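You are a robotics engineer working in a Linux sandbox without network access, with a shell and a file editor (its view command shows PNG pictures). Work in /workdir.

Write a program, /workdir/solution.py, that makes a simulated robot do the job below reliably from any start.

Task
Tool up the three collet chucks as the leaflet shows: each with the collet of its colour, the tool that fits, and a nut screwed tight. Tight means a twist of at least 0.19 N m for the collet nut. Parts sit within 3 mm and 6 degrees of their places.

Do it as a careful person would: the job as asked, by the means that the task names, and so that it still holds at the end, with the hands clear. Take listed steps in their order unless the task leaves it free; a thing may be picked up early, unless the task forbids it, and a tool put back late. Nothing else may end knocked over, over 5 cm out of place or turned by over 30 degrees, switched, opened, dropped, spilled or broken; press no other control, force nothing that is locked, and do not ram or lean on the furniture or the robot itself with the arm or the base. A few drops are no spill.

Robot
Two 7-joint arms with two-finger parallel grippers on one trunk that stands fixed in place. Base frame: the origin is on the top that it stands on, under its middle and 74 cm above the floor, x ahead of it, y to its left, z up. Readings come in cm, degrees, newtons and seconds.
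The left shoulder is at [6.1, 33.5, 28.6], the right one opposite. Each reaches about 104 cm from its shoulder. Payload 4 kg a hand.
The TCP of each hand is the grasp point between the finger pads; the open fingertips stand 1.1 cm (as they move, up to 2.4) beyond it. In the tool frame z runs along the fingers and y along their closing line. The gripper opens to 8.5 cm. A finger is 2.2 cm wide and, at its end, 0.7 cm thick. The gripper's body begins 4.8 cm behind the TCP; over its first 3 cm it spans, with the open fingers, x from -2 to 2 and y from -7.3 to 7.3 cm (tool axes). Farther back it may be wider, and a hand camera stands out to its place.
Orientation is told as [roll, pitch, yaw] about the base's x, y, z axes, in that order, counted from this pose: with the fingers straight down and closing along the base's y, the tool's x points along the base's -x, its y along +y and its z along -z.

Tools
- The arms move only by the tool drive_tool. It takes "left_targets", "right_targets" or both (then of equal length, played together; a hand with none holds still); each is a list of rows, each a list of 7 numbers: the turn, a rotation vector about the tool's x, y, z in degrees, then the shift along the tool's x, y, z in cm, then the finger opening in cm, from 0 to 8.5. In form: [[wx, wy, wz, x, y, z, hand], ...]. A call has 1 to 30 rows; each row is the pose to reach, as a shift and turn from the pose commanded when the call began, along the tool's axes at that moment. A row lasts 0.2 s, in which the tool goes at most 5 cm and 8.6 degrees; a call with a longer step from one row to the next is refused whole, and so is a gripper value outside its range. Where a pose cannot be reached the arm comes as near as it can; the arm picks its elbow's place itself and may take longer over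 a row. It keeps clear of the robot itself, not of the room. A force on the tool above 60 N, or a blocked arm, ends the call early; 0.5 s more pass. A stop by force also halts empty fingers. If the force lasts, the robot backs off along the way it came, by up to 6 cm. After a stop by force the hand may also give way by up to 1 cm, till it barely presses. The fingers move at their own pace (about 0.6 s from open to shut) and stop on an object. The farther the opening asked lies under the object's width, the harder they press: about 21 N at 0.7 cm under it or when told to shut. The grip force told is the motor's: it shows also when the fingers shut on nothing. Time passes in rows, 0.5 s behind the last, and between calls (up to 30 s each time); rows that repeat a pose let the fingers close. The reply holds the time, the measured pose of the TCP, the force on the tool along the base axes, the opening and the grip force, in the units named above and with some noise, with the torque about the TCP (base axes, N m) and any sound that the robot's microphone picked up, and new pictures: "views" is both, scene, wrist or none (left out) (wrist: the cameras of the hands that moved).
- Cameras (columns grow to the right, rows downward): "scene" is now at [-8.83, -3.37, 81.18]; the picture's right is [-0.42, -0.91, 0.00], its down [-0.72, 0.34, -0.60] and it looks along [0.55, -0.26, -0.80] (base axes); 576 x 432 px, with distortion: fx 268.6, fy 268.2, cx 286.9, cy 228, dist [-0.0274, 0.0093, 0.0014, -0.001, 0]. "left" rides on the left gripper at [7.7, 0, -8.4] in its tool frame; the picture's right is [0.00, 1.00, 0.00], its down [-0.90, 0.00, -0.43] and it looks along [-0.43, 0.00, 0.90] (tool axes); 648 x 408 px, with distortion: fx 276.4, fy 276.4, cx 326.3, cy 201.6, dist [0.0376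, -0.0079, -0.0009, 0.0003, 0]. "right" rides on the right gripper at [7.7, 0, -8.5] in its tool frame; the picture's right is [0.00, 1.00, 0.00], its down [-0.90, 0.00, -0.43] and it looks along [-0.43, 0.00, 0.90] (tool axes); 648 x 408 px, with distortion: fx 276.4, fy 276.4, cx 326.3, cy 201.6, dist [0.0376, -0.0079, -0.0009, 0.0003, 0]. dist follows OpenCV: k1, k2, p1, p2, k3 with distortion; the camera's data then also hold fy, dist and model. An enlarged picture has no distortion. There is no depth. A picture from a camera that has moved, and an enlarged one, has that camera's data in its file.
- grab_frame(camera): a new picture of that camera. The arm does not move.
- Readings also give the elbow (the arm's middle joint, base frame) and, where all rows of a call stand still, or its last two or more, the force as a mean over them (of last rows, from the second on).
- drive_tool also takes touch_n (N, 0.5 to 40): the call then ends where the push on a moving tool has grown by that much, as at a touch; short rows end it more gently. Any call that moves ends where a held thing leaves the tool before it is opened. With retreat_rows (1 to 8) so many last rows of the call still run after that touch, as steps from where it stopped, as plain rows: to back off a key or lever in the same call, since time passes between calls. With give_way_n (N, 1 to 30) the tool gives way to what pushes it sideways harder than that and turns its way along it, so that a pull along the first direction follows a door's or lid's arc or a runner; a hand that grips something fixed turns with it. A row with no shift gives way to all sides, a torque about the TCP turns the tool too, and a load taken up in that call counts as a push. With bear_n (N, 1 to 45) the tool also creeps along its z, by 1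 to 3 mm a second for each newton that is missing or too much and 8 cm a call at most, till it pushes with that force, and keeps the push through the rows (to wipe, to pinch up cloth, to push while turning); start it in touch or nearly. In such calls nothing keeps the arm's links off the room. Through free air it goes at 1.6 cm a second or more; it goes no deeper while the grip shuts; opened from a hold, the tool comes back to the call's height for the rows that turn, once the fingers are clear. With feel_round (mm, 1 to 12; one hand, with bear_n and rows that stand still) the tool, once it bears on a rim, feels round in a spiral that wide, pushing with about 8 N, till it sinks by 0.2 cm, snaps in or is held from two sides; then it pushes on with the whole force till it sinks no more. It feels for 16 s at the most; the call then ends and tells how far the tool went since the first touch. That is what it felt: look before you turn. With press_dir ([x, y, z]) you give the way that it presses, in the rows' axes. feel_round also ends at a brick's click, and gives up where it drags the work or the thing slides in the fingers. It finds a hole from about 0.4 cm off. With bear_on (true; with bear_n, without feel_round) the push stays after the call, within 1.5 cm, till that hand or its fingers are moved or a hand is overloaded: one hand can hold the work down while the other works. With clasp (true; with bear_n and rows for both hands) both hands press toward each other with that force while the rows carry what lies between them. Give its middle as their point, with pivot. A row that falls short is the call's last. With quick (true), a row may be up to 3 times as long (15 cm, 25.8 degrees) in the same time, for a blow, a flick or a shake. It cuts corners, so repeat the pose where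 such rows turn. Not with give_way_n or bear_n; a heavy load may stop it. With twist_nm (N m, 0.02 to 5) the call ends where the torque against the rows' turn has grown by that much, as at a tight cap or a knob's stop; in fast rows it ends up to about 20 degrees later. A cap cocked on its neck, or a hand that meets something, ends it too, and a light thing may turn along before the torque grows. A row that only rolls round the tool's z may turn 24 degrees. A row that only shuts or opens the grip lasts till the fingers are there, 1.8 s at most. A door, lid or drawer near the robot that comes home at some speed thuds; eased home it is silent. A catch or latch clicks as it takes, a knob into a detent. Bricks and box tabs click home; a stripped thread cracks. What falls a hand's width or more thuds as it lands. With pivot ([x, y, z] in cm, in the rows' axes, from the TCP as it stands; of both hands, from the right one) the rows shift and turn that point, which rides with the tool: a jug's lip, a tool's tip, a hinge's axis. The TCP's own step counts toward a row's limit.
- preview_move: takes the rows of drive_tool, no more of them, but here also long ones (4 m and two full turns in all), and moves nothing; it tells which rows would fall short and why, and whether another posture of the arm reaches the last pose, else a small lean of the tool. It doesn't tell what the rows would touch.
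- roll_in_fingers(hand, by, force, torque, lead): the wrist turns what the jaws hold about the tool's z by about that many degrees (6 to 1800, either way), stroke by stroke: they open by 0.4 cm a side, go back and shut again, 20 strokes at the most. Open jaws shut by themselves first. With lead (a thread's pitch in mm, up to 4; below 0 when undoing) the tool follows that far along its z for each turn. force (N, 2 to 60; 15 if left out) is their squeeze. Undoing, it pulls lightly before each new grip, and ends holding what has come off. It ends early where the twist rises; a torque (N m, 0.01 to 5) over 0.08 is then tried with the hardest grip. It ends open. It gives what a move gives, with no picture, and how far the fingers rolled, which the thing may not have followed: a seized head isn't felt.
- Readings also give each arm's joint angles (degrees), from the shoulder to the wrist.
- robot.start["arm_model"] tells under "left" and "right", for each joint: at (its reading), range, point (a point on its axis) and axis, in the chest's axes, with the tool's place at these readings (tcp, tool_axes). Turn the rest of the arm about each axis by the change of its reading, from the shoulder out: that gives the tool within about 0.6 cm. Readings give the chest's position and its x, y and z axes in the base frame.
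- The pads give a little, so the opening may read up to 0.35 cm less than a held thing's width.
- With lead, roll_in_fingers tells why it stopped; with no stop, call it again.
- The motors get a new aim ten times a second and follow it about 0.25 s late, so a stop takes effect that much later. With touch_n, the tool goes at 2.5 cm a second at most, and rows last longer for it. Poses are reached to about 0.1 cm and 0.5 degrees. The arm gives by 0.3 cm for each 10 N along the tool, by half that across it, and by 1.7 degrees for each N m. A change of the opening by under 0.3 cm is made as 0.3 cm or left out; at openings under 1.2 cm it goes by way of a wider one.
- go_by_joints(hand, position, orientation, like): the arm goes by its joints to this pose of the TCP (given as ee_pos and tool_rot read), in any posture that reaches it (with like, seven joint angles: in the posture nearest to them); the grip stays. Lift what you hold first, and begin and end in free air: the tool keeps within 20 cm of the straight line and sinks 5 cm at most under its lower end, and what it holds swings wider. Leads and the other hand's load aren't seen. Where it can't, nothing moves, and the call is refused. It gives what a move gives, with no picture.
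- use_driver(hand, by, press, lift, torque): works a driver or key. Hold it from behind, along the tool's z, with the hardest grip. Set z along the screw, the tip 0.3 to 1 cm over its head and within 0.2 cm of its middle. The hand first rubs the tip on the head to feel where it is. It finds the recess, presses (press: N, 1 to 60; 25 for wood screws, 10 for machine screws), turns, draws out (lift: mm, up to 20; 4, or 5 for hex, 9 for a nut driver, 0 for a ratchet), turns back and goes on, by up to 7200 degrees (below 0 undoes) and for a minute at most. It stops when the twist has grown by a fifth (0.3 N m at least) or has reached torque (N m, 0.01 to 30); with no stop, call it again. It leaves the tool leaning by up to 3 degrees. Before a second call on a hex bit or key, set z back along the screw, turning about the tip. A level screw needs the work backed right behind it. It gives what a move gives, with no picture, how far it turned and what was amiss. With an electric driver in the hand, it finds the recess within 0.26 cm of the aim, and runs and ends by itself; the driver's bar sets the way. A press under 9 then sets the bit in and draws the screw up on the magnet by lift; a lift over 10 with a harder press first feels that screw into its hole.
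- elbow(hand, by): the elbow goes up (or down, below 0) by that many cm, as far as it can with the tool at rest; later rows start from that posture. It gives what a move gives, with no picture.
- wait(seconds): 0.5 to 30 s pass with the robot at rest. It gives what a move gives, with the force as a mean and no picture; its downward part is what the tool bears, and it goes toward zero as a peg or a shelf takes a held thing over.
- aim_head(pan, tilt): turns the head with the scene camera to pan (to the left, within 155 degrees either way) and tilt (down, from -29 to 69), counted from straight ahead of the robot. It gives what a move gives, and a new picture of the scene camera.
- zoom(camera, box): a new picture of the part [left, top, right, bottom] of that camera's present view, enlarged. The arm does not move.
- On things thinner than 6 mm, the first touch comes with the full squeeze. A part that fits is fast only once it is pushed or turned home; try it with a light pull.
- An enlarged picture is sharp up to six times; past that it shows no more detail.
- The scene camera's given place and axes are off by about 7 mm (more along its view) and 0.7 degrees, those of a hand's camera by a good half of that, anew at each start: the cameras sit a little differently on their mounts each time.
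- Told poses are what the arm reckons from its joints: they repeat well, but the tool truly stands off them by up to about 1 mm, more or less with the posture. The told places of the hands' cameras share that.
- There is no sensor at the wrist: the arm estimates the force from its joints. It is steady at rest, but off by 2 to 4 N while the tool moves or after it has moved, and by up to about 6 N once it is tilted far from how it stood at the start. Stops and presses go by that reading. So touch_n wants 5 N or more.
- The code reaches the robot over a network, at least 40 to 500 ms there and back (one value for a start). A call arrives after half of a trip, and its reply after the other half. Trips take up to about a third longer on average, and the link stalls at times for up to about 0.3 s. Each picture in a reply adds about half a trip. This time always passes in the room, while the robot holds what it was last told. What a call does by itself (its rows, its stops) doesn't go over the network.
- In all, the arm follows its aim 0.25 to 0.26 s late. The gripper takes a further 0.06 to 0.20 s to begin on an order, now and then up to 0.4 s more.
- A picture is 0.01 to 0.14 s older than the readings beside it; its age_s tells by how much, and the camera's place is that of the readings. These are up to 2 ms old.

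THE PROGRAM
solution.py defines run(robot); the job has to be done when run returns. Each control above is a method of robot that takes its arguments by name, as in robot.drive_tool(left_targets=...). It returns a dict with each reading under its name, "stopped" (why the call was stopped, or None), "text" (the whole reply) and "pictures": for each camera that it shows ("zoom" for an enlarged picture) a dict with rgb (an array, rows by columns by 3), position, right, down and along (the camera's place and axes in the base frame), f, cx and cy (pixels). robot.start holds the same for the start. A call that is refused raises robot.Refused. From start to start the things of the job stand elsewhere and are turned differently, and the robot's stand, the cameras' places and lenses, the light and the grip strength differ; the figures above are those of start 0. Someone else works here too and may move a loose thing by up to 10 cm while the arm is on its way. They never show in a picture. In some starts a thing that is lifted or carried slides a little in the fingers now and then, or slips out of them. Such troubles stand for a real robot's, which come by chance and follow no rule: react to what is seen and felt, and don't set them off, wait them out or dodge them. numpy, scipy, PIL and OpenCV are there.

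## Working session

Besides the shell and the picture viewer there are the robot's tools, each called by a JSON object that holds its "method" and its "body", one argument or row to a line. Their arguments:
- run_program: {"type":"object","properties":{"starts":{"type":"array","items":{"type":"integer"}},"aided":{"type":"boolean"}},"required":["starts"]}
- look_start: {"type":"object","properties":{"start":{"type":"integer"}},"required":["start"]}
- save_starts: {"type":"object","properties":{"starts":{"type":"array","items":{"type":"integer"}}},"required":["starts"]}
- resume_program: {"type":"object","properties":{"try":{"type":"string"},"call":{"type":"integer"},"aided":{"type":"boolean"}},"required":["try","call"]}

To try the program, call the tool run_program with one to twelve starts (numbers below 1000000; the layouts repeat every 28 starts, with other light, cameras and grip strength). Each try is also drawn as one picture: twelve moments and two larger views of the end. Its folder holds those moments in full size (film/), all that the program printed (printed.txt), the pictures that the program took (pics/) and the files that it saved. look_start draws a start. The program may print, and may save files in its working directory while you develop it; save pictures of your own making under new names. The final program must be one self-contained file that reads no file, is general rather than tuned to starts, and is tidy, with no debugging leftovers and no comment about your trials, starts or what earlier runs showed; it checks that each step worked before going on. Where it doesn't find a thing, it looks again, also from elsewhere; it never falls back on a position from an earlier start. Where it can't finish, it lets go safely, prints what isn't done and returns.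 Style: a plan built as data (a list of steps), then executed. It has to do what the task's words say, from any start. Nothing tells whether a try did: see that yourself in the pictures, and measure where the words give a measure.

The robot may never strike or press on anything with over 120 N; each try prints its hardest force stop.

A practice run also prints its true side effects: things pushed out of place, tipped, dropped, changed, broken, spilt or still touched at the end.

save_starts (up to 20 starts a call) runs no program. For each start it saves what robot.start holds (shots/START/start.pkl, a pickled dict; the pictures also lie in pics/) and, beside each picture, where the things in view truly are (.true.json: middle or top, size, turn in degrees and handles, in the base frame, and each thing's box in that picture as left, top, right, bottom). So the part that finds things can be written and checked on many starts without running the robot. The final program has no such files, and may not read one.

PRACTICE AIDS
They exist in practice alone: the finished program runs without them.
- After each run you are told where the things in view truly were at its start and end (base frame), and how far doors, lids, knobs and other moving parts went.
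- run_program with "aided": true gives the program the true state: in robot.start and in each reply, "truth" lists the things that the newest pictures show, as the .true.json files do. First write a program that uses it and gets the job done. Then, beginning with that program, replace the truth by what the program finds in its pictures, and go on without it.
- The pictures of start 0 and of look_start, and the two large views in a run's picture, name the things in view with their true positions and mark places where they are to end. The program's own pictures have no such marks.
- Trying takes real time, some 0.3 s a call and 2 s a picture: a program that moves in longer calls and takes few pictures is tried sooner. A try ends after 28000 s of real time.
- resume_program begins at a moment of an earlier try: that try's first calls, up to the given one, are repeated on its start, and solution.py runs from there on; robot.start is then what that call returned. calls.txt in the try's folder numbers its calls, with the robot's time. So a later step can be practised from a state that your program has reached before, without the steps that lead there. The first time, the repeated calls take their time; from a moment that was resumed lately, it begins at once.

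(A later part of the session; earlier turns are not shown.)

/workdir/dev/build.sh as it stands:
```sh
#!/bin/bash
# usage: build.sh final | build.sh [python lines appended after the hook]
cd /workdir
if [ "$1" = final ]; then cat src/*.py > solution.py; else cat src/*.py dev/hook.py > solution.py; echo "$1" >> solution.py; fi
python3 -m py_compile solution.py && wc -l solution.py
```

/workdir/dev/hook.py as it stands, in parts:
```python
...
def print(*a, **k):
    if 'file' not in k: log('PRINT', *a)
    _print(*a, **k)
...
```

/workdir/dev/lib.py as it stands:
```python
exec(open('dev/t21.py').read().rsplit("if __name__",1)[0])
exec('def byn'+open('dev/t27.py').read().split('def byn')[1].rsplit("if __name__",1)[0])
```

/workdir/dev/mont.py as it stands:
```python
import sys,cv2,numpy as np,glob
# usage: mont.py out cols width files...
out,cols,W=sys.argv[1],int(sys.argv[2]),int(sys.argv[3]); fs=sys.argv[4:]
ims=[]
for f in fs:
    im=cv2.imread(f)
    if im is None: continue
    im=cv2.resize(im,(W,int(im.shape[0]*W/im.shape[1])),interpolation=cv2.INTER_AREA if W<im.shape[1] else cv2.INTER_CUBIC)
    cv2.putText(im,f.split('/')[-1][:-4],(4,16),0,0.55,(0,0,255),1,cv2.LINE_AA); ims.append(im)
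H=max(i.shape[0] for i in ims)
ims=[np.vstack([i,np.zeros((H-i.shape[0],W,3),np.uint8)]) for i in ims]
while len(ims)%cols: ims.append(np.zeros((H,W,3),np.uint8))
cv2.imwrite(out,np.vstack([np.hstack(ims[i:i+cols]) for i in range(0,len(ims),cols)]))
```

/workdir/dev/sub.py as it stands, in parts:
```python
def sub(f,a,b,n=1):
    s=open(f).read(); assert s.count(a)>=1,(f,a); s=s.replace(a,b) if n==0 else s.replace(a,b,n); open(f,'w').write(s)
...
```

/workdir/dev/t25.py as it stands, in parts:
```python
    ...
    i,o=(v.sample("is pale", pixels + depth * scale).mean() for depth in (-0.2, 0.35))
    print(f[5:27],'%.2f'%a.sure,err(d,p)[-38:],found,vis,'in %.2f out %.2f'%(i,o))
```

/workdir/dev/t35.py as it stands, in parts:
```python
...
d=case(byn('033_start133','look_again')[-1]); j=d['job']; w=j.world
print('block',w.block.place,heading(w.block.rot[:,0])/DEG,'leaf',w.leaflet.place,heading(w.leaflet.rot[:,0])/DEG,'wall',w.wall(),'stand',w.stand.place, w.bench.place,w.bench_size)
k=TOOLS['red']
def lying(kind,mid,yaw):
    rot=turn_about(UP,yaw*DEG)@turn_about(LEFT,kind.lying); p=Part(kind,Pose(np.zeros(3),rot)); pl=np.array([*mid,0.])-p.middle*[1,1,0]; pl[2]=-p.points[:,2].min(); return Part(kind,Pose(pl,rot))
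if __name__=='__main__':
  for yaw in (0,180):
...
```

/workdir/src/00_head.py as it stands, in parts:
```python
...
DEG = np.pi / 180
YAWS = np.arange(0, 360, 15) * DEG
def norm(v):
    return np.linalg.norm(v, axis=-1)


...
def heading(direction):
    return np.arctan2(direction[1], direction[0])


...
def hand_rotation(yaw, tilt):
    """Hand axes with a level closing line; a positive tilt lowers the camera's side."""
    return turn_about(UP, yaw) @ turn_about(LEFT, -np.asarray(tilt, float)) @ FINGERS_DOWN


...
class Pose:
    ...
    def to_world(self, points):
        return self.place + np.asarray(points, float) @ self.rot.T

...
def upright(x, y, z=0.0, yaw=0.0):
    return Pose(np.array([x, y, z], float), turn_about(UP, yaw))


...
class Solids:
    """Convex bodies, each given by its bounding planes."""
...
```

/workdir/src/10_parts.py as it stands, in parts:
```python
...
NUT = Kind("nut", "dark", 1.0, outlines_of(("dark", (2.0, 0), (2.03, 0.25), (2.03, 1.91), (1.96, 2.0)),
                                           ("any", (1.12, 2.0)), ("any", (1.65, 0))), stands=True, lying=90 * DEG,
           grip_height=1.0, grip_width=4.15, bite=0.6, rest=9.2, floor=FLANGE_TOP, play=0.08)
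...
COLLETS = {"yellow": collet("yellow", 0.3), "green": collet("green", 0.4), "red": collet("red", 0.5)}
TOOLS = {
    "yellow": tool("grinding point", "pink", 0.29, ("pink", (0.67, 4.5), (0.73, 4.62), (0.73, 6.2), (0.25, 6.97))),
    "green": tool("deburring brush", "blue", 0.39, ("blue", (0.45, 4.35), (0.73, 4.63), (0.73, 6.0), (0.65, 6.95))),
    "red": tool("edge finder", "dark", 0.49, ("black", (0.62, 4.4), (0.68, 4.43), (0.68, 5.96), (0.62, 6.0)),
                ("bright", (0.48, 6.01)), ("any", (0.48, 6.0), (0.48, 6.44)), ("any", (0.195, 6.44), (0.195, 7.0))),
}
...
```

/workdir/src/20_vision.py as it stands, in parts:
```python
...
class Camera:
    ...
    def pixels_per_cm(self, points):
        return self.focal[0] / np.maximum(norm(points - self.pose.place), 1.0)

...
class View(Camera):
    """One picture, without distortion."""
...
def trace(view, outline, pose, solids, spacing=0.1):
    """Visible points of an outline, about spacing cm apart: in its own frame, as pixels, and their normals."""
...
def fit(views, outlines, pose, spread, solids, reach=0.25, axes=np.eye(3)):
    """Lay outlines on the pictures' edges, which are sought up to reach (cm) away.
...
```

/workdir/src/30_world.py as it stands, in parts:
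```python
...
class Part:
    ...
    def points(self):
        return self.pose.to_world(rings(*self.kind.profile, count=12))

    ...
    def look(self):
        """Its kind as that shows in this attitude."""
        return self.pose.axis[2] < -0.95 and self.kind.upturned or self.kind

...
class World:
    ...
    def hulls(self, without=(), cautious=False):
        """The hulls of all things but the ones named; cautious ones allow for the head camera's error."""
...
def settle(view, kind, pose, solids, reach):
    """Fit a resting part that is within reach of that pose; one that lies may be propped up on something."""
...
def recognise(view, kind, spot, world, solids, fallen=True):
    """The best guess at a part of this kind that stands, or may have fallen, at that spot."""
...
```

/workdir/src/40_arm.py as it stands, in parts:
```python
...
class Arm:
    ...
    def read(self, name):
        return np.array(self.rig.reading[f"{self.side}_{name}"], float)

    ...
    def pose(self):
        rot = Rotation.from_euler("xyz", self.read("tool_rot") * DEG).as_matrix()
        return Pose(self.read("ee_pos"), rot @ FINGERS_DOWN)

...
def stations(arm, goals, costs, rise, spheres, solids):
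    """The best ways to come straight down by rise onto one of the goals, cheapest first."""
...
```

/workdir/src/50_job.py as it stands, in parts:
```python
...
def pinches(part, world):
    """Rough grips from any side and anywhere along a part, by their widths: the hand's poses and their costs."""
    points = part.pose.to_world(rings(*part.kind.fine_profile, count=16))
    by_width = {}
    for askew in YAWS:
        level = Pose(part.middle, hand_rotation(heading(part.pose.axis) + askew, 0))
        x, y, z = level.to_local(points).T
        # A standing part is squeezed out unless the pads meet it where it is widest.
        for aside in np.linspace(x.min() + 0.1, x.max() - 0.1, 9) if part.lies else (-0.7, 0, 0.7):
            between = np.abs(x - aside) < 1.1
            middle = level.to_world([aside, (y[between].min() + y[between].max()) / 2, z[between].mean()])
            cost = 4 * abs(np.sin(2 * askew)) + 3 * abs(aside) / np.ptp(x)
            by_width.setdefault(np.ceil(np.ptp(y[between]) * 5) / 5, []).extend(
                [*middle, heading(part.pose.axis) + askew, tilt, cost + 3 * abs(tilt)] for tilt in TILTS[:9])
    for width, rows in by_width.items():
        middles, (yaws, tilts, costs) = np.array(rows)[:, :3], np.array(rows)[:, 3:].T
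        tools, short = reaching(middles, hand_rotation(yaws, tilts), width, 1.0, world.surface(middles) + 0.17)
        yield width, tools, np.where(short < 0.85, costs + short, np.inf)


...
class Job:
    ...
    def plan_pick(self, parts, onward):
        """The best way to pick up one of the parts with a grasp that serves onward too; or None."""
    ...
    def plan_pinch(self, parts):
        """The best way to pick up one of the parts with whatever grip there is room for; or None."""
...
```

View /workdir/runs/032_start133/film.png

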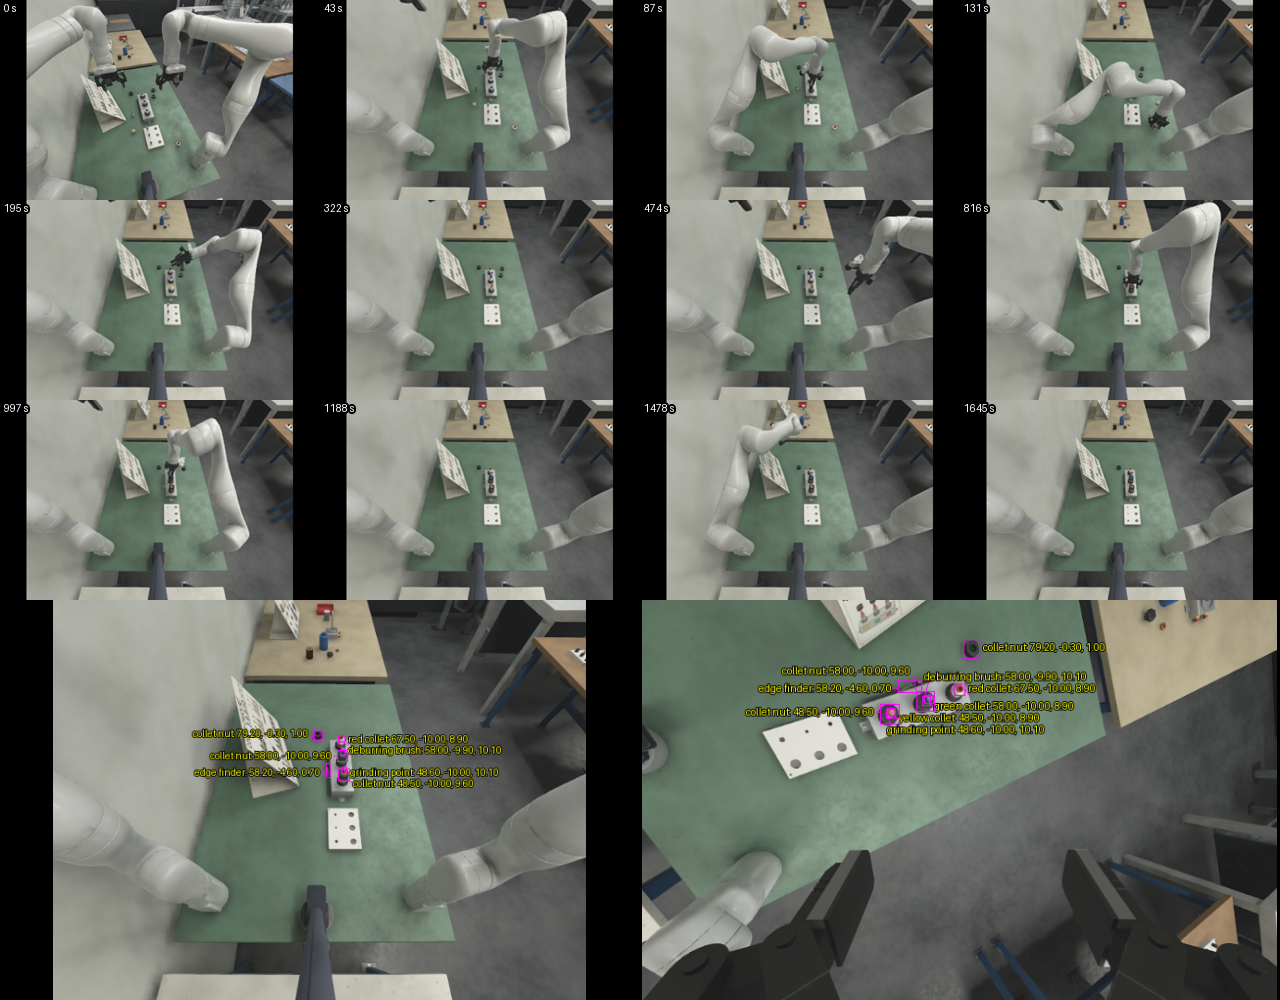

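```bash
cd /workdir && cat > dev/t36.py <<'E'
exec(open('dev/t35.py').read().split("if __name__")[0].replace("print('block'","0 and print('block'"))
import sys, multiprocessing as mp
def sample(seed):
    r=np.random.default_rng(seed); kind=[*TOOLS.values(),COLLETS['red'],NUT][seed%5]
    while 1:
        side=r.choice([-1,1]); yaw=r.choice([0,180])+r.normal(0,1)*r.choice([6,30]) if kind in TOOLS.values() else r.uniform(0,360)
        x=r.uniform(-16,16); p=lying(kind,(0,0),yaw)
        if kind is NUT and r.random()<.7: p=Part(NUT,upright(0,0,0))
        half=(-side*p.points[:,1]).max(); gap=r.uniform(-0.15,1.2)
        mid=w.block.to_world([x,side*(4.3+half+gap),0])
        p.pose=Pose(p.pose.place+[*mid[:2],0],p.pose.rot)
        return p,(kind.name[:6],round(x,1),int(side),round(yaw),round(gap,2))
def test(seed):
    p,info=sample(seed); keep=[q for q in w.loose]
    w.loose=[q for q in keep if norm(q.middle-p.middle)>7]+[p]
    pick=j.plan_pick([p],j.restings) or j.plan_pinch([p]); w.loose=keep
    return info,None if not pick else ('rough' if pick.rough else 'ok',round(float(pick.opening),1),round(float(pick.stations[0].cost),1))
if __name__=='__main__':
    with mp.Pool(8) as P: R=P.map(test,range(int(sys.argv[1])))
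    from collections import Counter
    print(sorted(Counter((i[0],r and r[0]) for i,r in R).items(),key=str))
    print([i for i,r in R if not r][:40])
E
nproc; time OMP_NUM_THREADS=1 python3 dev/t36.py 200
```

```text
2
[(('deburr', 'ok'), 5), (('deburr', 'rough'), 35), (('edge f', 'ok'), 4), (('edge f', 'rough'), 30), (('edge f', None), 6), (('grindi', 'ok'), 12), (('grindi', 'rough'), 25), (('grindi', None), 3), (('nut', 'ok'), 30), (('nut', 'rough'), 10), (('red co', 'ok'), 12), (('red co', 'rough'), 28)]
[('grindi', -6.9, 1, 172, -0.08), ('edge f', -4.2, 1, 182, 0.14), ('grindi', -4.2, 1, 0, -0.15), ('edge f', 6.5, -1, 177, 0.28), ('edge f', 6.3, -1, 174, -0.02), ('edge f', -0.6, 1, 176, 0.43), ('edge f', -5.3, -1, 174, -0.1), ('edge f', 10.0, 1, -2, -0.14), ('grindi', -9.4, -1, 176, 0.09)]
real	2m21.425s
user	4m26.472s
sys	0m9.635s
```

```bash
cd /workdir && cat dev/sub.py | head -20 && python3 - <<'E'
exec(open('dev/sub.py').read())
sub(J,'''    by_width = {}
    for askew in YAWS:
        level = Pose(part.middle, hand_rotation(heading(part.pose.axis) + askew, 0))
''','''    by_width, square = {}, np.arange(4) * np.pi / 2
    for yaw in np.append(heading(part.pose.axis) + YAWS, heading(world.block.rot[:, 0]) + square):
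        level, askew = Pose(part.middle, hand_rotation(yaw, 0)), yaw - heading(part.pose.axis)
''')
sub(J,"np.linspace(x.min() + 0.1, x.max() - 0.1, 9)","np.linspace(x.min() - 0.1, x.max() + 0.1, 11)")
sub(J,"[*middle, heading(part.pose.axis) + askew, tilt, cost + 3 * abs(tilt)]","[*middle, yaw, tilt, cost + 3 * abs(tilt)]")
E
dev/build.sh final; head -3 dev/t1.py | cut -c1-200; sed -i 's/mp.Pool(8)/mp.Pool(2)/' dev/t36.py; time OMP_NUM_THREADS=1 python3 dev/t36.py 300
```

```text
def sub(f,a,b,n=1):
    s=open(f).read(); assert s.count(a)>=1,(f,a); s=s.replace(a,b) if n==0 else s.replace(a,b,n); open(f,'w').write(s)
def between(f,a,b,new):
    s=open(f).read(); i=s.index(a); j=s.index(b,i+1) if b else len(s); open(f,'w').write(s[:i]+new+s[j:])
H='src/00_head.py'; PA='src/10_parts.py'; V='src/20_vision.py'; W='src/30_world.py'; J='src/50_job.py'; A='src/40_arm.py'; P='src/60_plan.py'
1901 solution.py
import glob,pickle,json,time,sys
for f in sorted(glob.glob('src/*.py')): exec(compile(open(f).read(),f,'exec'))
np.set_printoptions(precision=2,suppress=True,linewidth=160)
[(('deburr', 'ok'), 8), (('deburr', 'rough'), 52), (('edge f', 'ok'), 10), (('edge f', 'rough'), 49), (('edge f', None), 1), (('grindi', 'ok'), 15), (('grindi', 'rough'), 44), (('grindi', None), 1), (('nut', 'ok'), 46), (('nut', 'rough'), 14), (('red co', 'ok'), 18), (('red co', 'rough'), 42)]
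[('grindi', -4.2, 1, 0, -0.15), ('edge f', 10.0, 1, -2, -0.14)]
real	4m40.271s
user	8m23.055s
sys	0m19.490s
```

```bash
cd /workdir && ls runs/032_start133/pics | grep png | wc -l; ls runs/032_start133/pics | grep png | sed -n '70,150p' | tr '\n' ' '; sed -n '165,215p' runs/032_start133/calls.txt | cut -c1-90 | awk '{printf "%s | ", $0}' | cut -c1-2500; cat runs/032_start133/pics/$(ls runs/032_start133/pics | grep json | sed -n 100p) | cut -c1-700
```

```text
437
185_zoom.png 186_zoom.png 187_zoom.png 188_zoom.png 189_zoom.png 190_zoom.png 191_zoom.png 193_zoom.png 194_zoom.png 195_zoom.png 198_right.png 199_zoom.png 200_zoom.png 201_zoom.png 202_zoom.png 207_zoom.png 208_left.png 209_zoom.png 210_zoom.png 211_zoom.png 212_zoom.png 214_zoom.png 215_zoom.png 216_zoom.png 217_zoom.png 218_zoom.png 219_zoom.png 220_zoom.png 221_zoom.png 222_zoom.png 223_zoom.png 225_zoom.png 226_zoom.png 227_zoom.png 229_right.png 230_zoom.png 231_zoom.png 232_zoom.png 233_zoom.png 238_zoom.png 239_right.png 240_zoom.png 241_zoom.png 242_zoom.png 243_zoom.png 246_right.png 247_zoom.png 248_zoom.png 250_zoom.png 252_right.png 253_zoom.png 254_zoom.png 255_zoom.png 256_zoom.png 258_right.png 259_zoom.png 260_zoom.png 261_zoom.png 262_zoom.png 265_right.png 266_zoom.png 267_zoom.png 268_zoom.png 269_zoom.png 271_right.png 272_zoom.png 274_right.png 275_zoom.png 280_left.png 283_right.png 285_right.png 286_zoom.png 290_right.png 291_zoom.png 292_zoom.png 293_zoom.png 297_left.png 298_zoom.png 301_zoom.png 302_zoom.png 303_zoom.png 165 308.5 s drive_tool | 166 310.8 s go_by_joints | 167 310.9 s grab_frame | 168 316.4 s zoom | 169 316.9 s zoom | 170 317.3 s zoom | 171 317.7 s zoom | 172 322.2 s go_by_joints | 173 323.4 s drive_tool | 174 327.1 s go_by_joints | 175 327.2 s zoom | 176 327.8 s grab_frame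 | 177 332.8 s zoom | 178 333.2 s zoom | 179 333.5 s zoom | 180 334.1 s zoom | 181 338.0 s go_by_joints | 182 338.0 s zoom | 183 338.2 s zoom | 184 338.4 s zoom | 185 338.6 s zoom | 186 338.7 s zoom | 187 338.8 s zoom | 188 338.9 s zoom | 189 339.0 s zoom | 190 339.1 s zoom | 191 357.8 s zoom | 192 358.2 s zoom | 193 358.6 s zoom | 194 359.1 s zoom | 195 363.1 s go_by_joints | 196 363.1 s grab_frame | 197 370.6 s zoom | 198 371.1 s zoom | 199 371.5 s zoom | 200 372.0 s zoom | 201 375.6 s drive_tool | 202 379.6 s go_by_joints | 203 381.2 s go_by_joints | 204 381.3 s zoom | 205 381.8 s grab_frame | 206 386.6 s zoom | 207 387.2 s zoom | 208 387.8 s zoom | 209 388.0 s zoom | 210 389.9 s drive_tool | 211 392.7 s go_by_joints | 212 392.7 s grab_frame | 213 399.3 s zoom | 214 399.7 s zoom | 215 400.2 s zoom | 
{"position": [-8.92, 0.0, 80.23], "right": [0.0007, -1.0, 0.0], "down": [-0.8659, -0.0006, -0.5002], "along": [0.5002, 0.0004, -0.8659], "f": 1511.8, "cx": 124.8, "cy": 625.7, "age_s": 0.087}
```

```bash
cd /workdir && ls runs/032_start133/pics | grep png | sed -n '48,70p' | tr '\n' ' '; cd runs/032_start133/pics; python3 /workdir/dev/mont.py /tmp/m.png 4 400 17[0-9]_*.png 18[0-3]_*.png 198_right.png 199_zoom.png 207_zoom.png 208_left.png 209_zoom.png 238_zoom.png 239_right.png 240_zoom.png
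```

```text
117_zoom.png 120_zoom.png 121_zoom.png 125_zoom.png 129_zoom.png 133_zoom.png 138_zoom.png 140_zoom.png 143_zoom.png 145_zoom.png 150_zoom.png 152_zoom.png 155_zoom.png 161_zoom.png 163_zoom.png 165_zoom.png 170_zoom.png 173_zoom.png 177_zoom.png 182_zoom.png 183_zoom.png 184_zoom.png 185_zoom.png 
```

View /tmp/m.png

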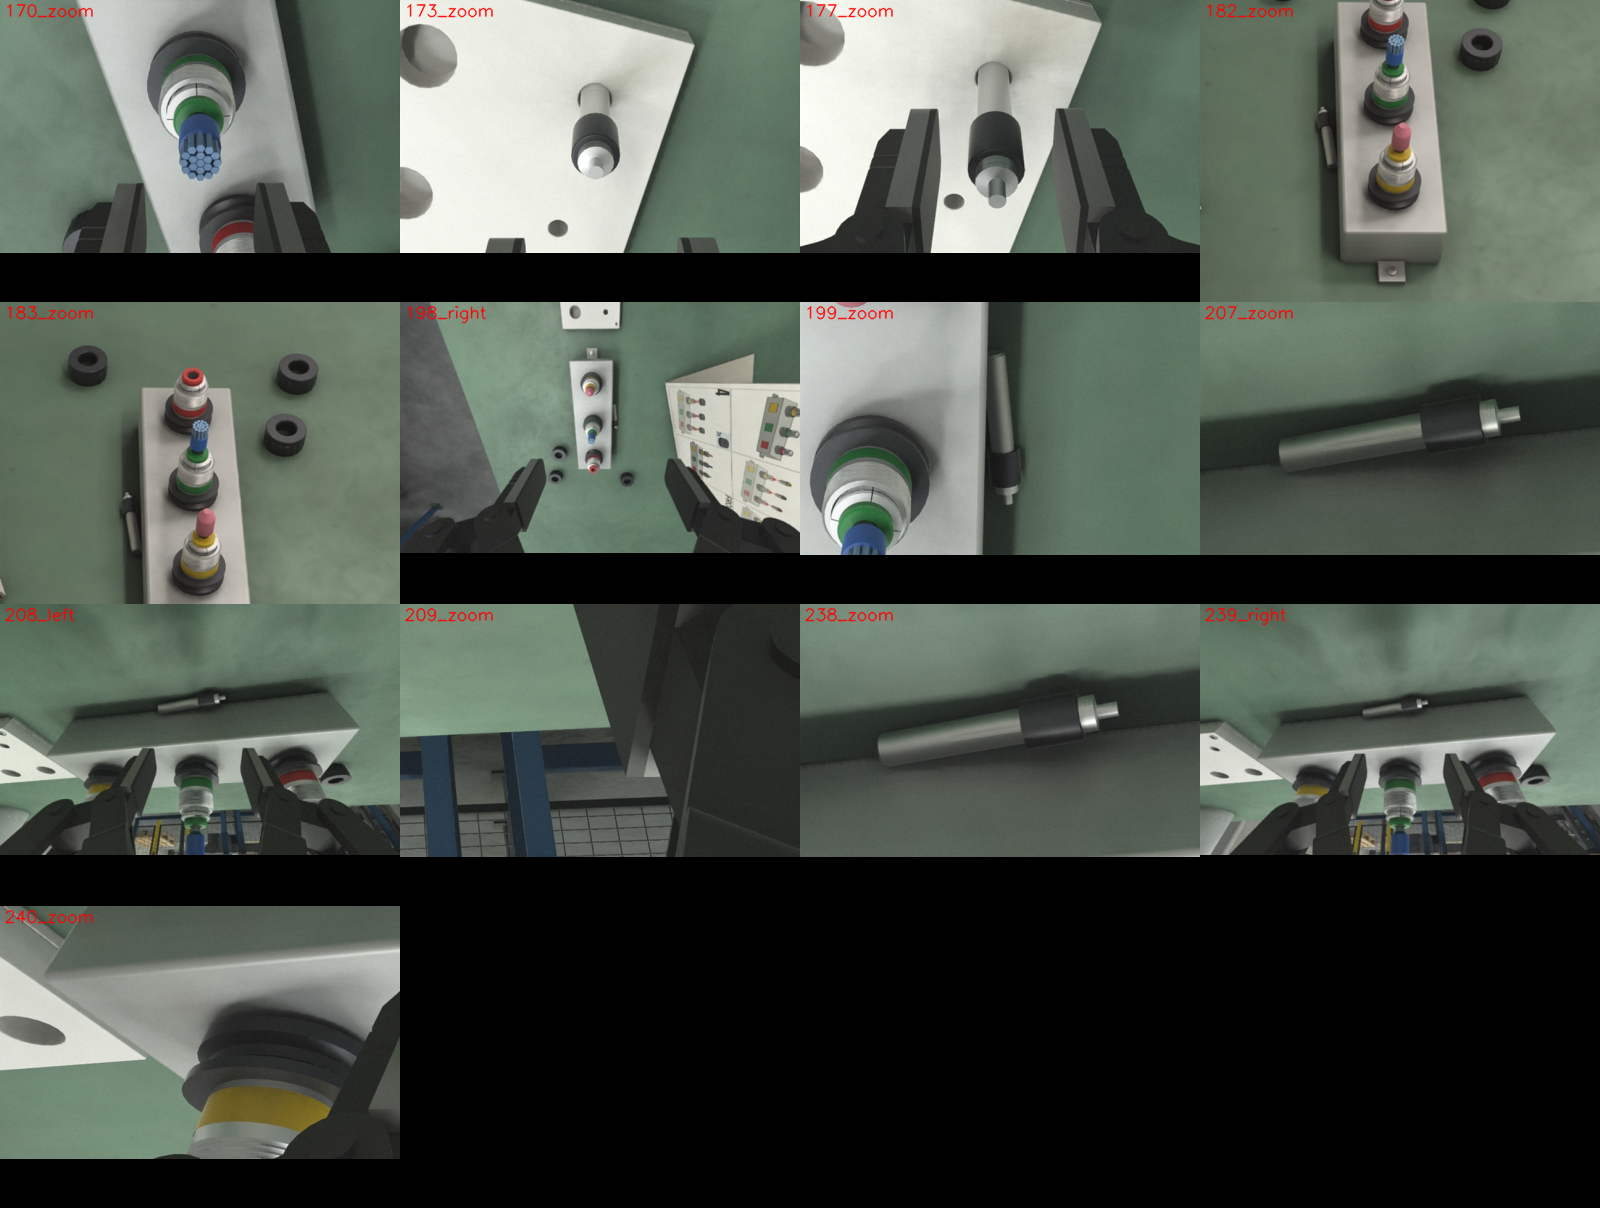

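```bash
cd /workdir && sed -n 215,330p src/30_world.py; cat src/20_vision.py
```

```text
def apart(guesses):
    """The guesses from the surest on, without those that overlap a surer one."""
    kept = []
    for guess in sorted(guesses, key=lambda guess: -guess.sure):
        part = guess.part
        if all(norm(part.mark - other.mark) > 0.9 * (part.kind.radius + other.kind.radius) for _, other in kept):
            kept.append(guess)
    return kept


def best_scored(slides, count):
    return [pose for score, pose in sorted(slides, key=lambda slid: -slid[0])[:count] if score > 0.5]


def settle(view, kind, pose, solids, reach):
    """Fit a resting part that is within reach of that pose; one that lies may be propped up on something."""
    part = Part(kind, pose)
    turns = turn_about(UP, np.arange(-9, 10, 3) * DEG if part.lies else [0])
    outlines = part.look.outlines
    slides = [slide([view], outlines, Pose(part.mark + rot @ (pose.place - part.mark), rot @ pose.rot),
                    level_shifts(reach), solids) for rot in turns]
    pose = max(slides, key=lambda slid: slid[0])[1]
    spread = [1, 1, 0.1, 0.06, 0.06, 0.2] if part.leans else [1, 1, 0, 0, 0, 0]
    return judged(view, kind, solids, *fit([view], outlines, pose, spread, solids))


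def recognise(view, kind, spot, world, solids, fallen=True):
    """The best guess at a part of this kind that stands, or may have fallen, at that spot."""
    poses = list(resting_poses(view, kind, spot, world, fallen))
    poses += propped_poses(view, kind, spot, world) if fallen else []
    slides = [slide([view], Part(kind, pose).look.outlines, pose, level_shifts(kind.radius, 0.2), solids, gap=0.2)
              for pose in poses]
    starts = best_scored(slides, 4)
    if all(Part(kind, pose).leans for pose in starts):
        starts += best_scored([slid for slid in slides if not Part(kind, slid[1]).leans], 1)
    guesses = []
    for rank, (sure, part) in enumerate(settle(view, kind, pose, solids, 0.25) for pose in starts):
        if solids.distances(part.mark).min() > 0.45 * kind.radius and not solids.hide(view.pose.place, part.mark):
            # A slight lean along the line of sight fits an upright part as well, so it has to fit clearly better.
            guesses.append(Guess(sure - 0.015 * rank - 0.1 * (part.leans and abs(part.pose.axis[2]) > 0.9), part))
    return surest(guesses)


def sitting(view, kind, place, solids):
    """The best guess at a part of this kind that sits, at whatever height, on the upright axis through place."""
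    slides = [slide([view], kind.outlines, upright(*place[:2], height), np.outer([-0.1, 0, 0.1], UP), solids)
              for height in np.arange(NUT_SEAT if kind is NUT else kind.rest, kind.rest + 2.5, 0.3)]
    spread = [0.05, 0.05, 0.3, 0.01, 0.01, 0]
    return surest(judged(view, kind, solids, *fit([view], kind.outlines, pose, spread, solids, 0.2))
                  for pose in best_scored(slides, 1))


def in_fingers(views, part, hand, solids):
    """The best guess at a held part, which may have slid or swung between the fingers since it was at that pose."""
    kind, pose = part.kind, part.pose
    closing, grip = hand.rot[:, 1], np.array([0, 0, kind.grip_height])
    # One camera can't tell a swing or a shift along its line of sight well; two can.
    widest, side, deep = (15, 0.1, 0.04) if len(views) == 1 else (45, 0.6, 0.15)
    shifts = np.outer(np.arange(-side, side + 0.01, 0.1), np.cross(closing, UP))
    slides = []
    for swing, drop in product(np.arange(-widest, widest + 1, 5) * DEG, np.arange(-0.8, 1.7, 0.2)):
        rot = turn_about(closing, swing) @ pose.rot
        slid = Pose(pose.to_world(grip) - drop * UP - rot @ grip, rot)
        score, slid = slide(views, kind.outlines, slid, shifts, solids)
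        slides.append((score - 3 * abs(swing), slid))
    guesses = []
    for start, bonus in zip([pose] + best_scored(slides, 1), (0.06, 0)):
        spread = [0.08, 0.1, deep, 0.01, 0.01, 0]
        fitted, found, visible = fit(views, kind.outlines, start, spread, solids, axes=hand.rot)
        guesses.append(Guess(found.sum() / max(visible.sum(), 25) + bonus, Part(kind, fitted)))
    return surest(guesses)


# ---------------------------------------------------------------------------------- vision

def told_pose(picture):
    return pose_of(picture["position"], [picture["right"], picture["down"], picture["along"]])


class Camera:
    """A pinhole at its told pose, which is corrected by the error of its mount as far as that is known."""

    def __init__(self, picture, told, mount_error):
        self.focal = np.array([picture["f"], picture.get("fy", picture["f"])], float)
        self.centre = np.array([picture["cx"], picture["cy"]], float)
        self.size = np.array(picture["rgb"].shape[1::-1])
        self.told = told
        self.correct(mount_error)

    def correct(self, mount_error):
        self.pose = self.told.then(Pose(mount_error[:3], turn(mount_error[3:])))

    def anchor(self, known, seen):
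        """Move across the line of sight, so that what appeared to be at seen appears to be at known."""
        sight, off = unit(known - self.pose.place), known - seen
        self.pose = self.pose.shifted(off - sight * (sight @ off))

    def project(self, points):
        local = self.pose.to_local(points)
        return self.centre + self.focal * local[..., :2] / np.maximum(local[..., 2:], 0.5)

    def shows(self, pixels, border=0):
        return np.all((pixels >= border) & (pixels <= self.size - 1 - border), -1)

    def pixels_per_cm(self, points):
        return self.focal[0] / np.maximum(norm(points - self.pose.place), 1.0)

    def at_height(self, point, z):
        """Where the line of sight through a point has that height."""
        sight = point - self.pose.place
        return point + sight * (z - point[2]) / min(sight[2], -1e-3)


class View(Camera):
    """One picture, without distortion."""

    def __init__(self, picture, mount_error):
        super().__init__(picture, told_pose(picture), mount_error)
        rgb = np.ascontiguousarray(picture["rgb"])
        if picture.get("dist") is not None:
            lens = np.diag([*self.focal, 1.0])
            lens[:2, 2] = self.centre
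            maps = cv2.initUndistortRectifyMap(lens, np.array(picture["dist"], float), None, lens,
                                               rgb.shape[1::-1], cv2.CV_32FC1)
            rgb = cv2.remap(rgb, *maps, cv2.INTER_LINEAR, borderMode=cv2.BORDER_REPLICATE)
        self.rgb = cv2.GaussianBlur(rgb.astype(np.float32), (0, 0), 1.0)
        self.layers = {}

    def layer(self, name):
        if name not in self.layers:
            make = self._membership if name.startswith("is ") else self._cue
            self.layers[name] = np.asarray(make(name), np.float32)
        return self.layers[name]

    def _cue(self, name):
        """A picture that steps by about one at the edge of a thing."""
        r, g, b = np.moveaxis(self.rgb, -1, 0)
        return {"yellow": lambda: (np.minimum(r, g) - b) / 70,
                "green": lambda: (g - r) / 45,
                "red": lambda: (r - g) / 70,
                "pink": lambda: (r - g) / 55,
                "blue": lambda: (b - r) / 55,
                "dark": lambda: (r + b - 2.5 * g) / 40,
                "black": lambda: self.layer("grey") - np.maximum(r, g) / 70,
                "bright": lambda: np.maximum(r, g) / 50,
                "plain": lambda: (r + b - 2 * g) / 25,
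                "grey": lambda: ramp(np.log((g + 6) ** 2 / (r + 6) / (b + 6)), 0.4, 0),
                "any": lambda: np.dstack([self.rgb / 45, self.layer("grey")])}[name]()

    def _membership(self, name):
        """From zero to one, how well each pixel fits a colour."""
        r, g, b = np.moveaxis(self.rgb, -1, 0)
        over_red, over_blue = np.log((g + 6) / (r + 6)), np.log((g + 6) / (b + 6))
        green, cool = over_red + over_blue, over_red - over_blue
        tinted = ramp(np.abs(cool), 0.35, 0.5)
        bench = ramp(green, 0.13, 0.21) * ramp(green, 0.7, 0.55) * (1 - tinted)
        light = g / (np.median(g[bench > 0.5]) if np.mean(bench > 0.5) > 0.03 else 115.0)
        dark = ramp(light, 0.5, 0.38)
        return {"is bench": lambda: bench * (1 - dark),
                "is dark": lambda: (np.maximum(dark, ramp(green, 0.14, 0.06) * ramp(light, 0.85, 0.65))
                                    * (1 - tinted) * ramp(green, 0.7, 0.55) * ramp(green, -0.4, -0.25)),
                "is pale": lambda: ramp(green, 0.2, 0.12) * ramp(np.abs(cool), 0.35, 0.25) * ramp(light, 0.6, 0.9),
                "is yellow": lambda: (ramp(over_blue, 0.35, 0.55) * ramp(over_red, 0.12, 0.04)
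                                      * ramp(over_red, -0.55, -0.4)),
                "is green": lambda: ramp(green, 0.48, 0.66) * ramp(over_red, 0.25, 0.35) * ramp(over_blue, 0.12, 0.2),
                "is red": lambda: ramp(over_red, -0.25, -0.45) * ramp(over_blue, 0.4, 0.3),
                "is pink": lambda: (ramp(over_red, -0.18, -0.3) * ramp(over_red, -0.9, -0.7)
                                    * ramp(over_blue, 0.12, 0.02)),
                "is blue": lambda: ramp(cool, 0.22, 0.34) * ramp(over_blue, -0.05, -0.13)}[name]()

    def sample(self, name, pixels):
        """A layer at pixels of any shape: the nearest value for many, interpolated for few."""
        layer = self.layer(name)
        if not 0 < pixels.size < 40000:
            column, row = np.moveaxis(np.clip(np.rint(pixels), 0, self.size - 1).astype(np.int32), -1, 0)
            return layer[row, column]
        values = cv2.remap(layer, pixels.reshape(1, -1, 2).astype(np.float32), None, cv2.INTER_LINEAR,
                           borderMode=cv2.BORDER_REPLICATE)
        return values.reshape(pixels.shape[:-1] + layer.shape[2:])

    def silhouette(self, points):
        """The convex hull of points in the picture: its corners' indices and pixels, its sides' normals."""
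        pixels = self.project(points)
        index = cv2.convexHull(pixels.astype(np.float32), returnPoints=False)[:, 0]
        corners = pixels[index]
        side = np.roll(corners, -1, 0) - corners
        normals = unit(np.stack([side[:, 1], -side[:, 0]], -1))
        return index, corners, normals * np.sign(np.sum(normals * (corners - corners.mean(0))))


def trace(view, outline, pose, solids, spacing=0.1):
    """Visible points of an outline, about spacing cm apart: in its own frame, as pixels, and their normals."""
    index, corners, normals = view.silhouette(pose.to_world(outline.points))
    length = norm(np.roll(corners, -1, 0) - corners)
    ends = np.cumsum(length)
    count = int(np.clip(ends[-1] / view.pixels_per_cm(pose.to_world(outline.points[0])) / spacing, 4, 200))
    along = (np.arange(count) + 0.5) / count * ends[-1]
    side = np.searchsorted(ends, along)
    share = ((ends[side] - along) / np.maximum(length[side], 1e-9))[:, None]
    points = share * outline.points[index][side] + (1 - share) * outline.points[np.roll(index, -1)][side]
    pixels = view.project(pose.to_world(points))
    visible = view.shows(pixels, 3) & ~solids.hide(view.pose.place, pose.to_world(points))
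    if outline.body:
        visible &= ~outline.body.hide(pose.to_local(view.pose.place), points)
    return points[visible], pixels[visible], normals[side][visible]


def contrast(view, cue, pixels, normals, gap):
    """How much the cue falls across an edge, from gap pixels inside to gap pixels outside."""
    step = view.sample(cue, pixels - gap * normals) - view.sample(cue, pixels + gap * normals)
    return 0.6 * np.tanh(norm(step[..., :3])) + np.maximum(step[..., 3], 0) if cue == "any" else step


def find_edges(view, cue, pixels, normals, reach):
    """Along each normal, the offset of the clearest edge within reach, and its strength."""
    offsets = np.linspace(-reach, reach, 25)
    places = pixels[:, None] + offsets[:, None] * normals[:, None]
    strength = contrast(view, cue, places, normals[:, None], max(1.5, reach / 8))
    rows = np.arange(len(pixels))
    peak = (strength[:, 1:-1] >= strength[:, :-2]) & (strength[:, 1:-1] > strength[:, 2:])
    rank = peak * np.tanh(2 * strength[:, 1:-1]) * (1 - 0.5 * np.abs(offsets[1:-1]) / reach)
    best = 1 + np.argmax(rank, 1)
    before, top, after = (strength[rows, best + k] for k in (-1, 0, 1))
    between = np.clip(0.5 * (before - after) / np.minimum(before - 2 * top + after, -1e-6), -1, 1)
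    return offsets[best] + between * (offsets[1] - offsets[0]), np.where(rank.max(1) > 0, top, 0)


def slide(views, outlines, pose, shifts, solids, gap=0.12):
    """The best of the shifts for laying the outlines on edges: the length (cm) that it explains, and the pose."""
    middle, spacing = pose.to_world(outlines[0].points.mean(0)), 0.2
    score = np.zeros(len(shifts))
    for view, outline in product(views, outlines):
        moves = view.project(middle + shifts) - view.project(middle)
        _, pixels, normals = trace(view, outline, pose, solids, spacing)
        step = contrast(view, outline.cue, pixels + moves[:, None], normals, max(1.5, gap * view.pixels_per_cm(middle)))
        score += np.sum(np.tanh(1.5 * step) - 0.2, 1) * spacing
    return score.max(), pose.shifted(shifts[np.argmax(score)])


def level_shifts(reach, step=0.12):
    steps = np.arange(-reach, reach + step / 2, step)
    shifts = grid(steps, steps, [0])
    return shifts[norm(shifts) <= reach + step / 2]


def fit(views, outlines, pose, spread, solids, reach=0.25, axes=np.eye(3)):
    """Lay outlines on the pictures' edges, which are sought up to reach (cm) away.

    spread tells how far the pose may be off: three shifts along the axes and three turns about them.
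    Returns the pose and, for each outline, how many of its points were found and how many are visible.
    """
    spread = np.asarray(spread, float)
    pivot = outlines[0].points.mean(0)
    first, change = pose, np.zeros(6)

    def moved(by):
        shift, spin = (by * spread).reshape(2, 3) @ axes.T
        rot = turn(spin) @ first.rot
        return Pose(first.to_world(pivot) + shift - rot @ pivot, rot)

    for narrowing in (1, 0.6, 0.3, 0, 0):
        nudged = [moved(change + 1e-3 * step) for step in np.eye(6)]
        rows = []
        for view, (number, outline) in product(views, enumerate(outlines)):
            window = max(4.0, max(narrowing * reach, 0.1) * view.pixels_per_cm(pose.to_world(pivot)))
            points, pixels, normals = trace(view, outline, pose, solids)
            offset, strength = find_edges(view, outline.cue, pixels, normals, window)
            slopes = np.sum(([view.project(p.to_world(points)) for p in nudged] - pixels) * normals, -1).T / 1e-3
            rows.append((slopes * 4 / window, offset * 4 / window, ramp(strength, 0.06, 0.25), 0 * offset + number))
        slopes, gaps, weights, owners = map(np.concatenate, zip(*rows))
        step = np.zeros(6)
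        for tolerance in (6, 3, 2, 1.5):
            trust = weights / (1 + ((gaps - slopes @ step) / tolerance) ** 2) ** 2 / 6
            step = np.linalg.solve(slopes.T * trust @ slopes + np.eye(6), slopes.T * trust @ gaps - change)
        change = change + step
        pose = moved(change)
    found = (weights > 0.5) & (np.abs(gaps - slopes @ step) < 1.8)
    return pose, *(np.bincount(owners[chosen].astype(int), minlength=len(outlines)) for chosen in (found, ...))


def match_template(view, template, places, facing=None):
    """The score and level pose at which a template's points best meet the colours that they ask for.

    facing is a point that has to lie in front of it, on the side of its -y.
    """
    def best_of(places, yaws):
        scores = np.zeros((len(yaws), len(places)))
        for score, rot in zip(scores, turn_about(UP, yaws)):
            for layer, points in template:
                pixels = view.project(places[:, None] + points @ rot.T)
                score += np.mean(view.sample(layer, pixels) * view.shows(pixels), 1) / len(template)
            if facing is not None:
                score *= (facing - places) @ rot[:, 1] < 0
        i, j = np.unravel_index(np.argmax(scores), scores.shape)
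        return scores[i, j], places[j], yaws[i]

    _, place, yaw = best_of(places, np.arange(0, 360, 6) * DEG)
    score, place, yaw = best_of(place + level_shifts(2.5, 0.25), yaw + np.arange(-6, 7) * DEG)
    return score, upright(*place, yaw)


def border(size, margin, height, count=7):
    """Points along a rectangle that lies margin outside one of that size."""
    x, y = size[:2] / 2 + margin
    return np.vstack([grid(np.linspace(-x, x, count), [-y, y], [height]), grid([-x, x], [-y / 2, 0, y / 2], [height])])


def leaflet_face(across, up):
    """Points of the leaflet's face, by their shares of its half width and of its height."""
    return grid(across, up) @ [[LEAFLET_WIDTH / 2, 0, 0], [0, LEAFLET_LEAN, LEAFLET_HEIGHT]]


BLOCK_TEMPLATE = [
    ("is pale", border(BLOCK_SIZE, -0.9, BLOCK_SIZE[2])),
    ("is dark", (CHUCK_ROW[:, None] + rings((2.0, -0.7), count=8)).reshape(-1, 3)),
    ("is bench", border(BLOCK_SIZE, 2.0, BLOCK_SIZE[2] / 2))]
STAND_TEMPLATE = [
    ("is pale", np.vstack([border(STAND_SIZE, -0.9, STAND_SIZE[2]), grid([-3, 3], [-3, 0, 3], [STAND_SIZE[2]])])),
    ("is bench", border(STAND_SIZE, 1.4, STAND_SIZE[2] / 2))]
LEAFLET_TEMPLATE = [
    ("is pale", leaflet_face(np.linspace(-0.94, 0.94, 9), [0.07])),
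    ("is pale", leaflet_face([-0.94, 0, 0.94], [0.25, 0.5, 0.75, 0.92])),
    ("is bench", grid(np.linspace(-0.5, 0.5, 9) * LEAFLET_WIDTH, [-1.8], [0])),
    ("is bench", grid([-LEAFLET_WIDTH / 2 - 2, LEAFLET_WIDTH / 2 + 2], [0, 1.5, 3], [0]))]
```

```bash
cd /workdir && cat > dev/t37.py <<'E'
exec(open('dev/t35.py').read().split("if __name__")[0].replace("print('block'","0 and print('block'"))
import inspect
w.loose=[p for p in w.loose if p.kind is not k]
ims=[]
for f,cam in (('207_zoom','left'),('238_zoom','right'),('199_zoom','right'),('182_zoom','scene'),('183_zoom','scene')):
    v=View(pic('runs/032_start133/pics/'+f+'.png'),j.rig.mount_errors[cam]); S=Solids(w.hulls())
    p=lying(k,(58.2,-4.6),4)
    g=settle(v,k,p.pose,S,1.6); r=recognise(v,k,g.part.mark,w,S)
    outs=g.part.look.outlines; _,fo,vi=fit([v],outs,g.part.pose,[1,1,.1,.06,.06,.2],S)
    _,px,n=trace(v,outs[0],g.part.pose,S); sc=n*v.pixels_per_cm(g.part.middle); i_,o_=(v.sample('is dark',px+dd*sc) for dd in (-.2,.35))
    print(f,'%.2f'%g.sure,g.part.middle,'%.0f'%(heading(g.part.pose.axis)/DEG),fo,vi,'in %.2f out %.2f'%(i_.mean(),o_.mean()),'rec %.2f'%r.sure,r.part and r.part.middle, v.rgb[tuple((px+.35*sc).astype(int).T[::-1])][::12].astype(int).tolist(),v.rgb[tuple((px-.2*sc).astype(int).T[::-1])][::12].astype(int).tolist())
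E
python3 dev/t37.py; sed -n 1,40p dev/t24.py
```

```text
207_zoom 0.37 [58.2  -4.62  0.65] 9 [17 56 11 22 16] [ 55 102  15  29  19] in 0.71 out 0.30 rec 0.44 [58.12 -3.67  0.7 ] [[35, 38, 34], [40, 43, 39], [69, 73, 67], [34, 39, 33], [34, 41, 35]] [[34, 37, 35], [29, 31, 30], [52, 55, 53], [36, 40, 38], [35, 39, 36]]
238_zoom 0.35 [58.2  -4.74  0.66] 9 [23 41 11 24 16] [ 55 102  15  29  19] in 0.86 out 0.55 rec 0.41 [58.11 -3.88  0.66] [[44, 47, 44], [47, 48, 45], [113, 115, 110], [38, 43, 39], [36, 40, 37]] [[35, 35, 37], [34, 35, 35], [57, 58, 58], [41, 44, 42], [34, 37, 35]]
199_zoom 0.73 [58.22 -4.49  0.56] 7 [35 79  0 18 11] [ 51 100  11  19  14] in 0.93 out 0.19 rec 0.72 [58.22 -4.49  0.56] [[77, 93, 80], [33, 36, 34], [144, 147, 142], [65, 77, 67], [77, 94, 81]] [[47, 48, 48], [24, 24, 23], [23, 23, 23], [69, 77, 69], [46, 48, 47]]
182_zoom 0.49 [58.17 -4.55  0.55] 7 [26 91  0 18 10] [53 92 10 18 12] in 0.92 out 0.53 rec 0.45 [58.17 -4.55  0.55] [[39, 39, 35], [58, 64, 55], [75, 84, 71], [32, 34, 29], [30, 31, 27]] [[35, 34, 32], [42, 42, 38], [46, 45, 42], [28, 26, 25], [25, 23, 22]]
183_zoom 0.51 [58.17 -4.56  0.55] 7 [28 87  0 17 11] [53 92 10 18 12] in 0.91 out 0.52 rec 0.48 [58.17 -4.57  0.55] [[36, 36, 32], [52, 56, 48], [75, 85, 71], [31, 33, 29], [29, 29, 26]] [[38, 37, 34], [40, 40, 37], [45, 44, 41], [29, 28, 27], [25, 24, 23]]
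exec(open('dev/t21.py').read().split("if __name__")[0])
def errl(d,p): return err(d,p)+' hd %.0f'%(heading(p.pose.axis)/DEG)
import sys
from multiprocessing import Pool
def one(f):
    d=case(f); j=d['job']; side=d['args'][0][1]; part=j.world.loose[d['args'][1][2]]; arm=next(a for a in j.arms if a.side==side)
    if not d['pics']: return None
    j.rig.zoom=lambda *a: View(d['pics'][0][1],j.rig.mount_errors[side]); j.forget=lambda *a: None
    t=tru(d,part.kind,part.middle)
    if not t: return None
    near=norm(part.middle-t['centre'])
    ok=j.look_again(arm,part); e=norm(part.middle-t['centre']); sl=slant(part.pose.axis)/DEG
    bad=(ok and (e>0.45 or min(abs(sl-t['tilt']),abs(180-sl-t['tilt']))>7)) or (not ok and near<1.5)
    return bad,'%s ok=%s near %.1f %s'%(f[5:22],ok,near,errl(d,part))
if __name__=='__main__':
    fs=sorted(sum((glob.glob('runs/%s*/c*_look_again.pkl'%r) for r in sys.argv[1:]),[]))
    with Pool(2) as p: R=[r for r in p.map(one,fs,4) if r]
    print(len(R),'cases'); [print(s) for b,s in R if b]
```

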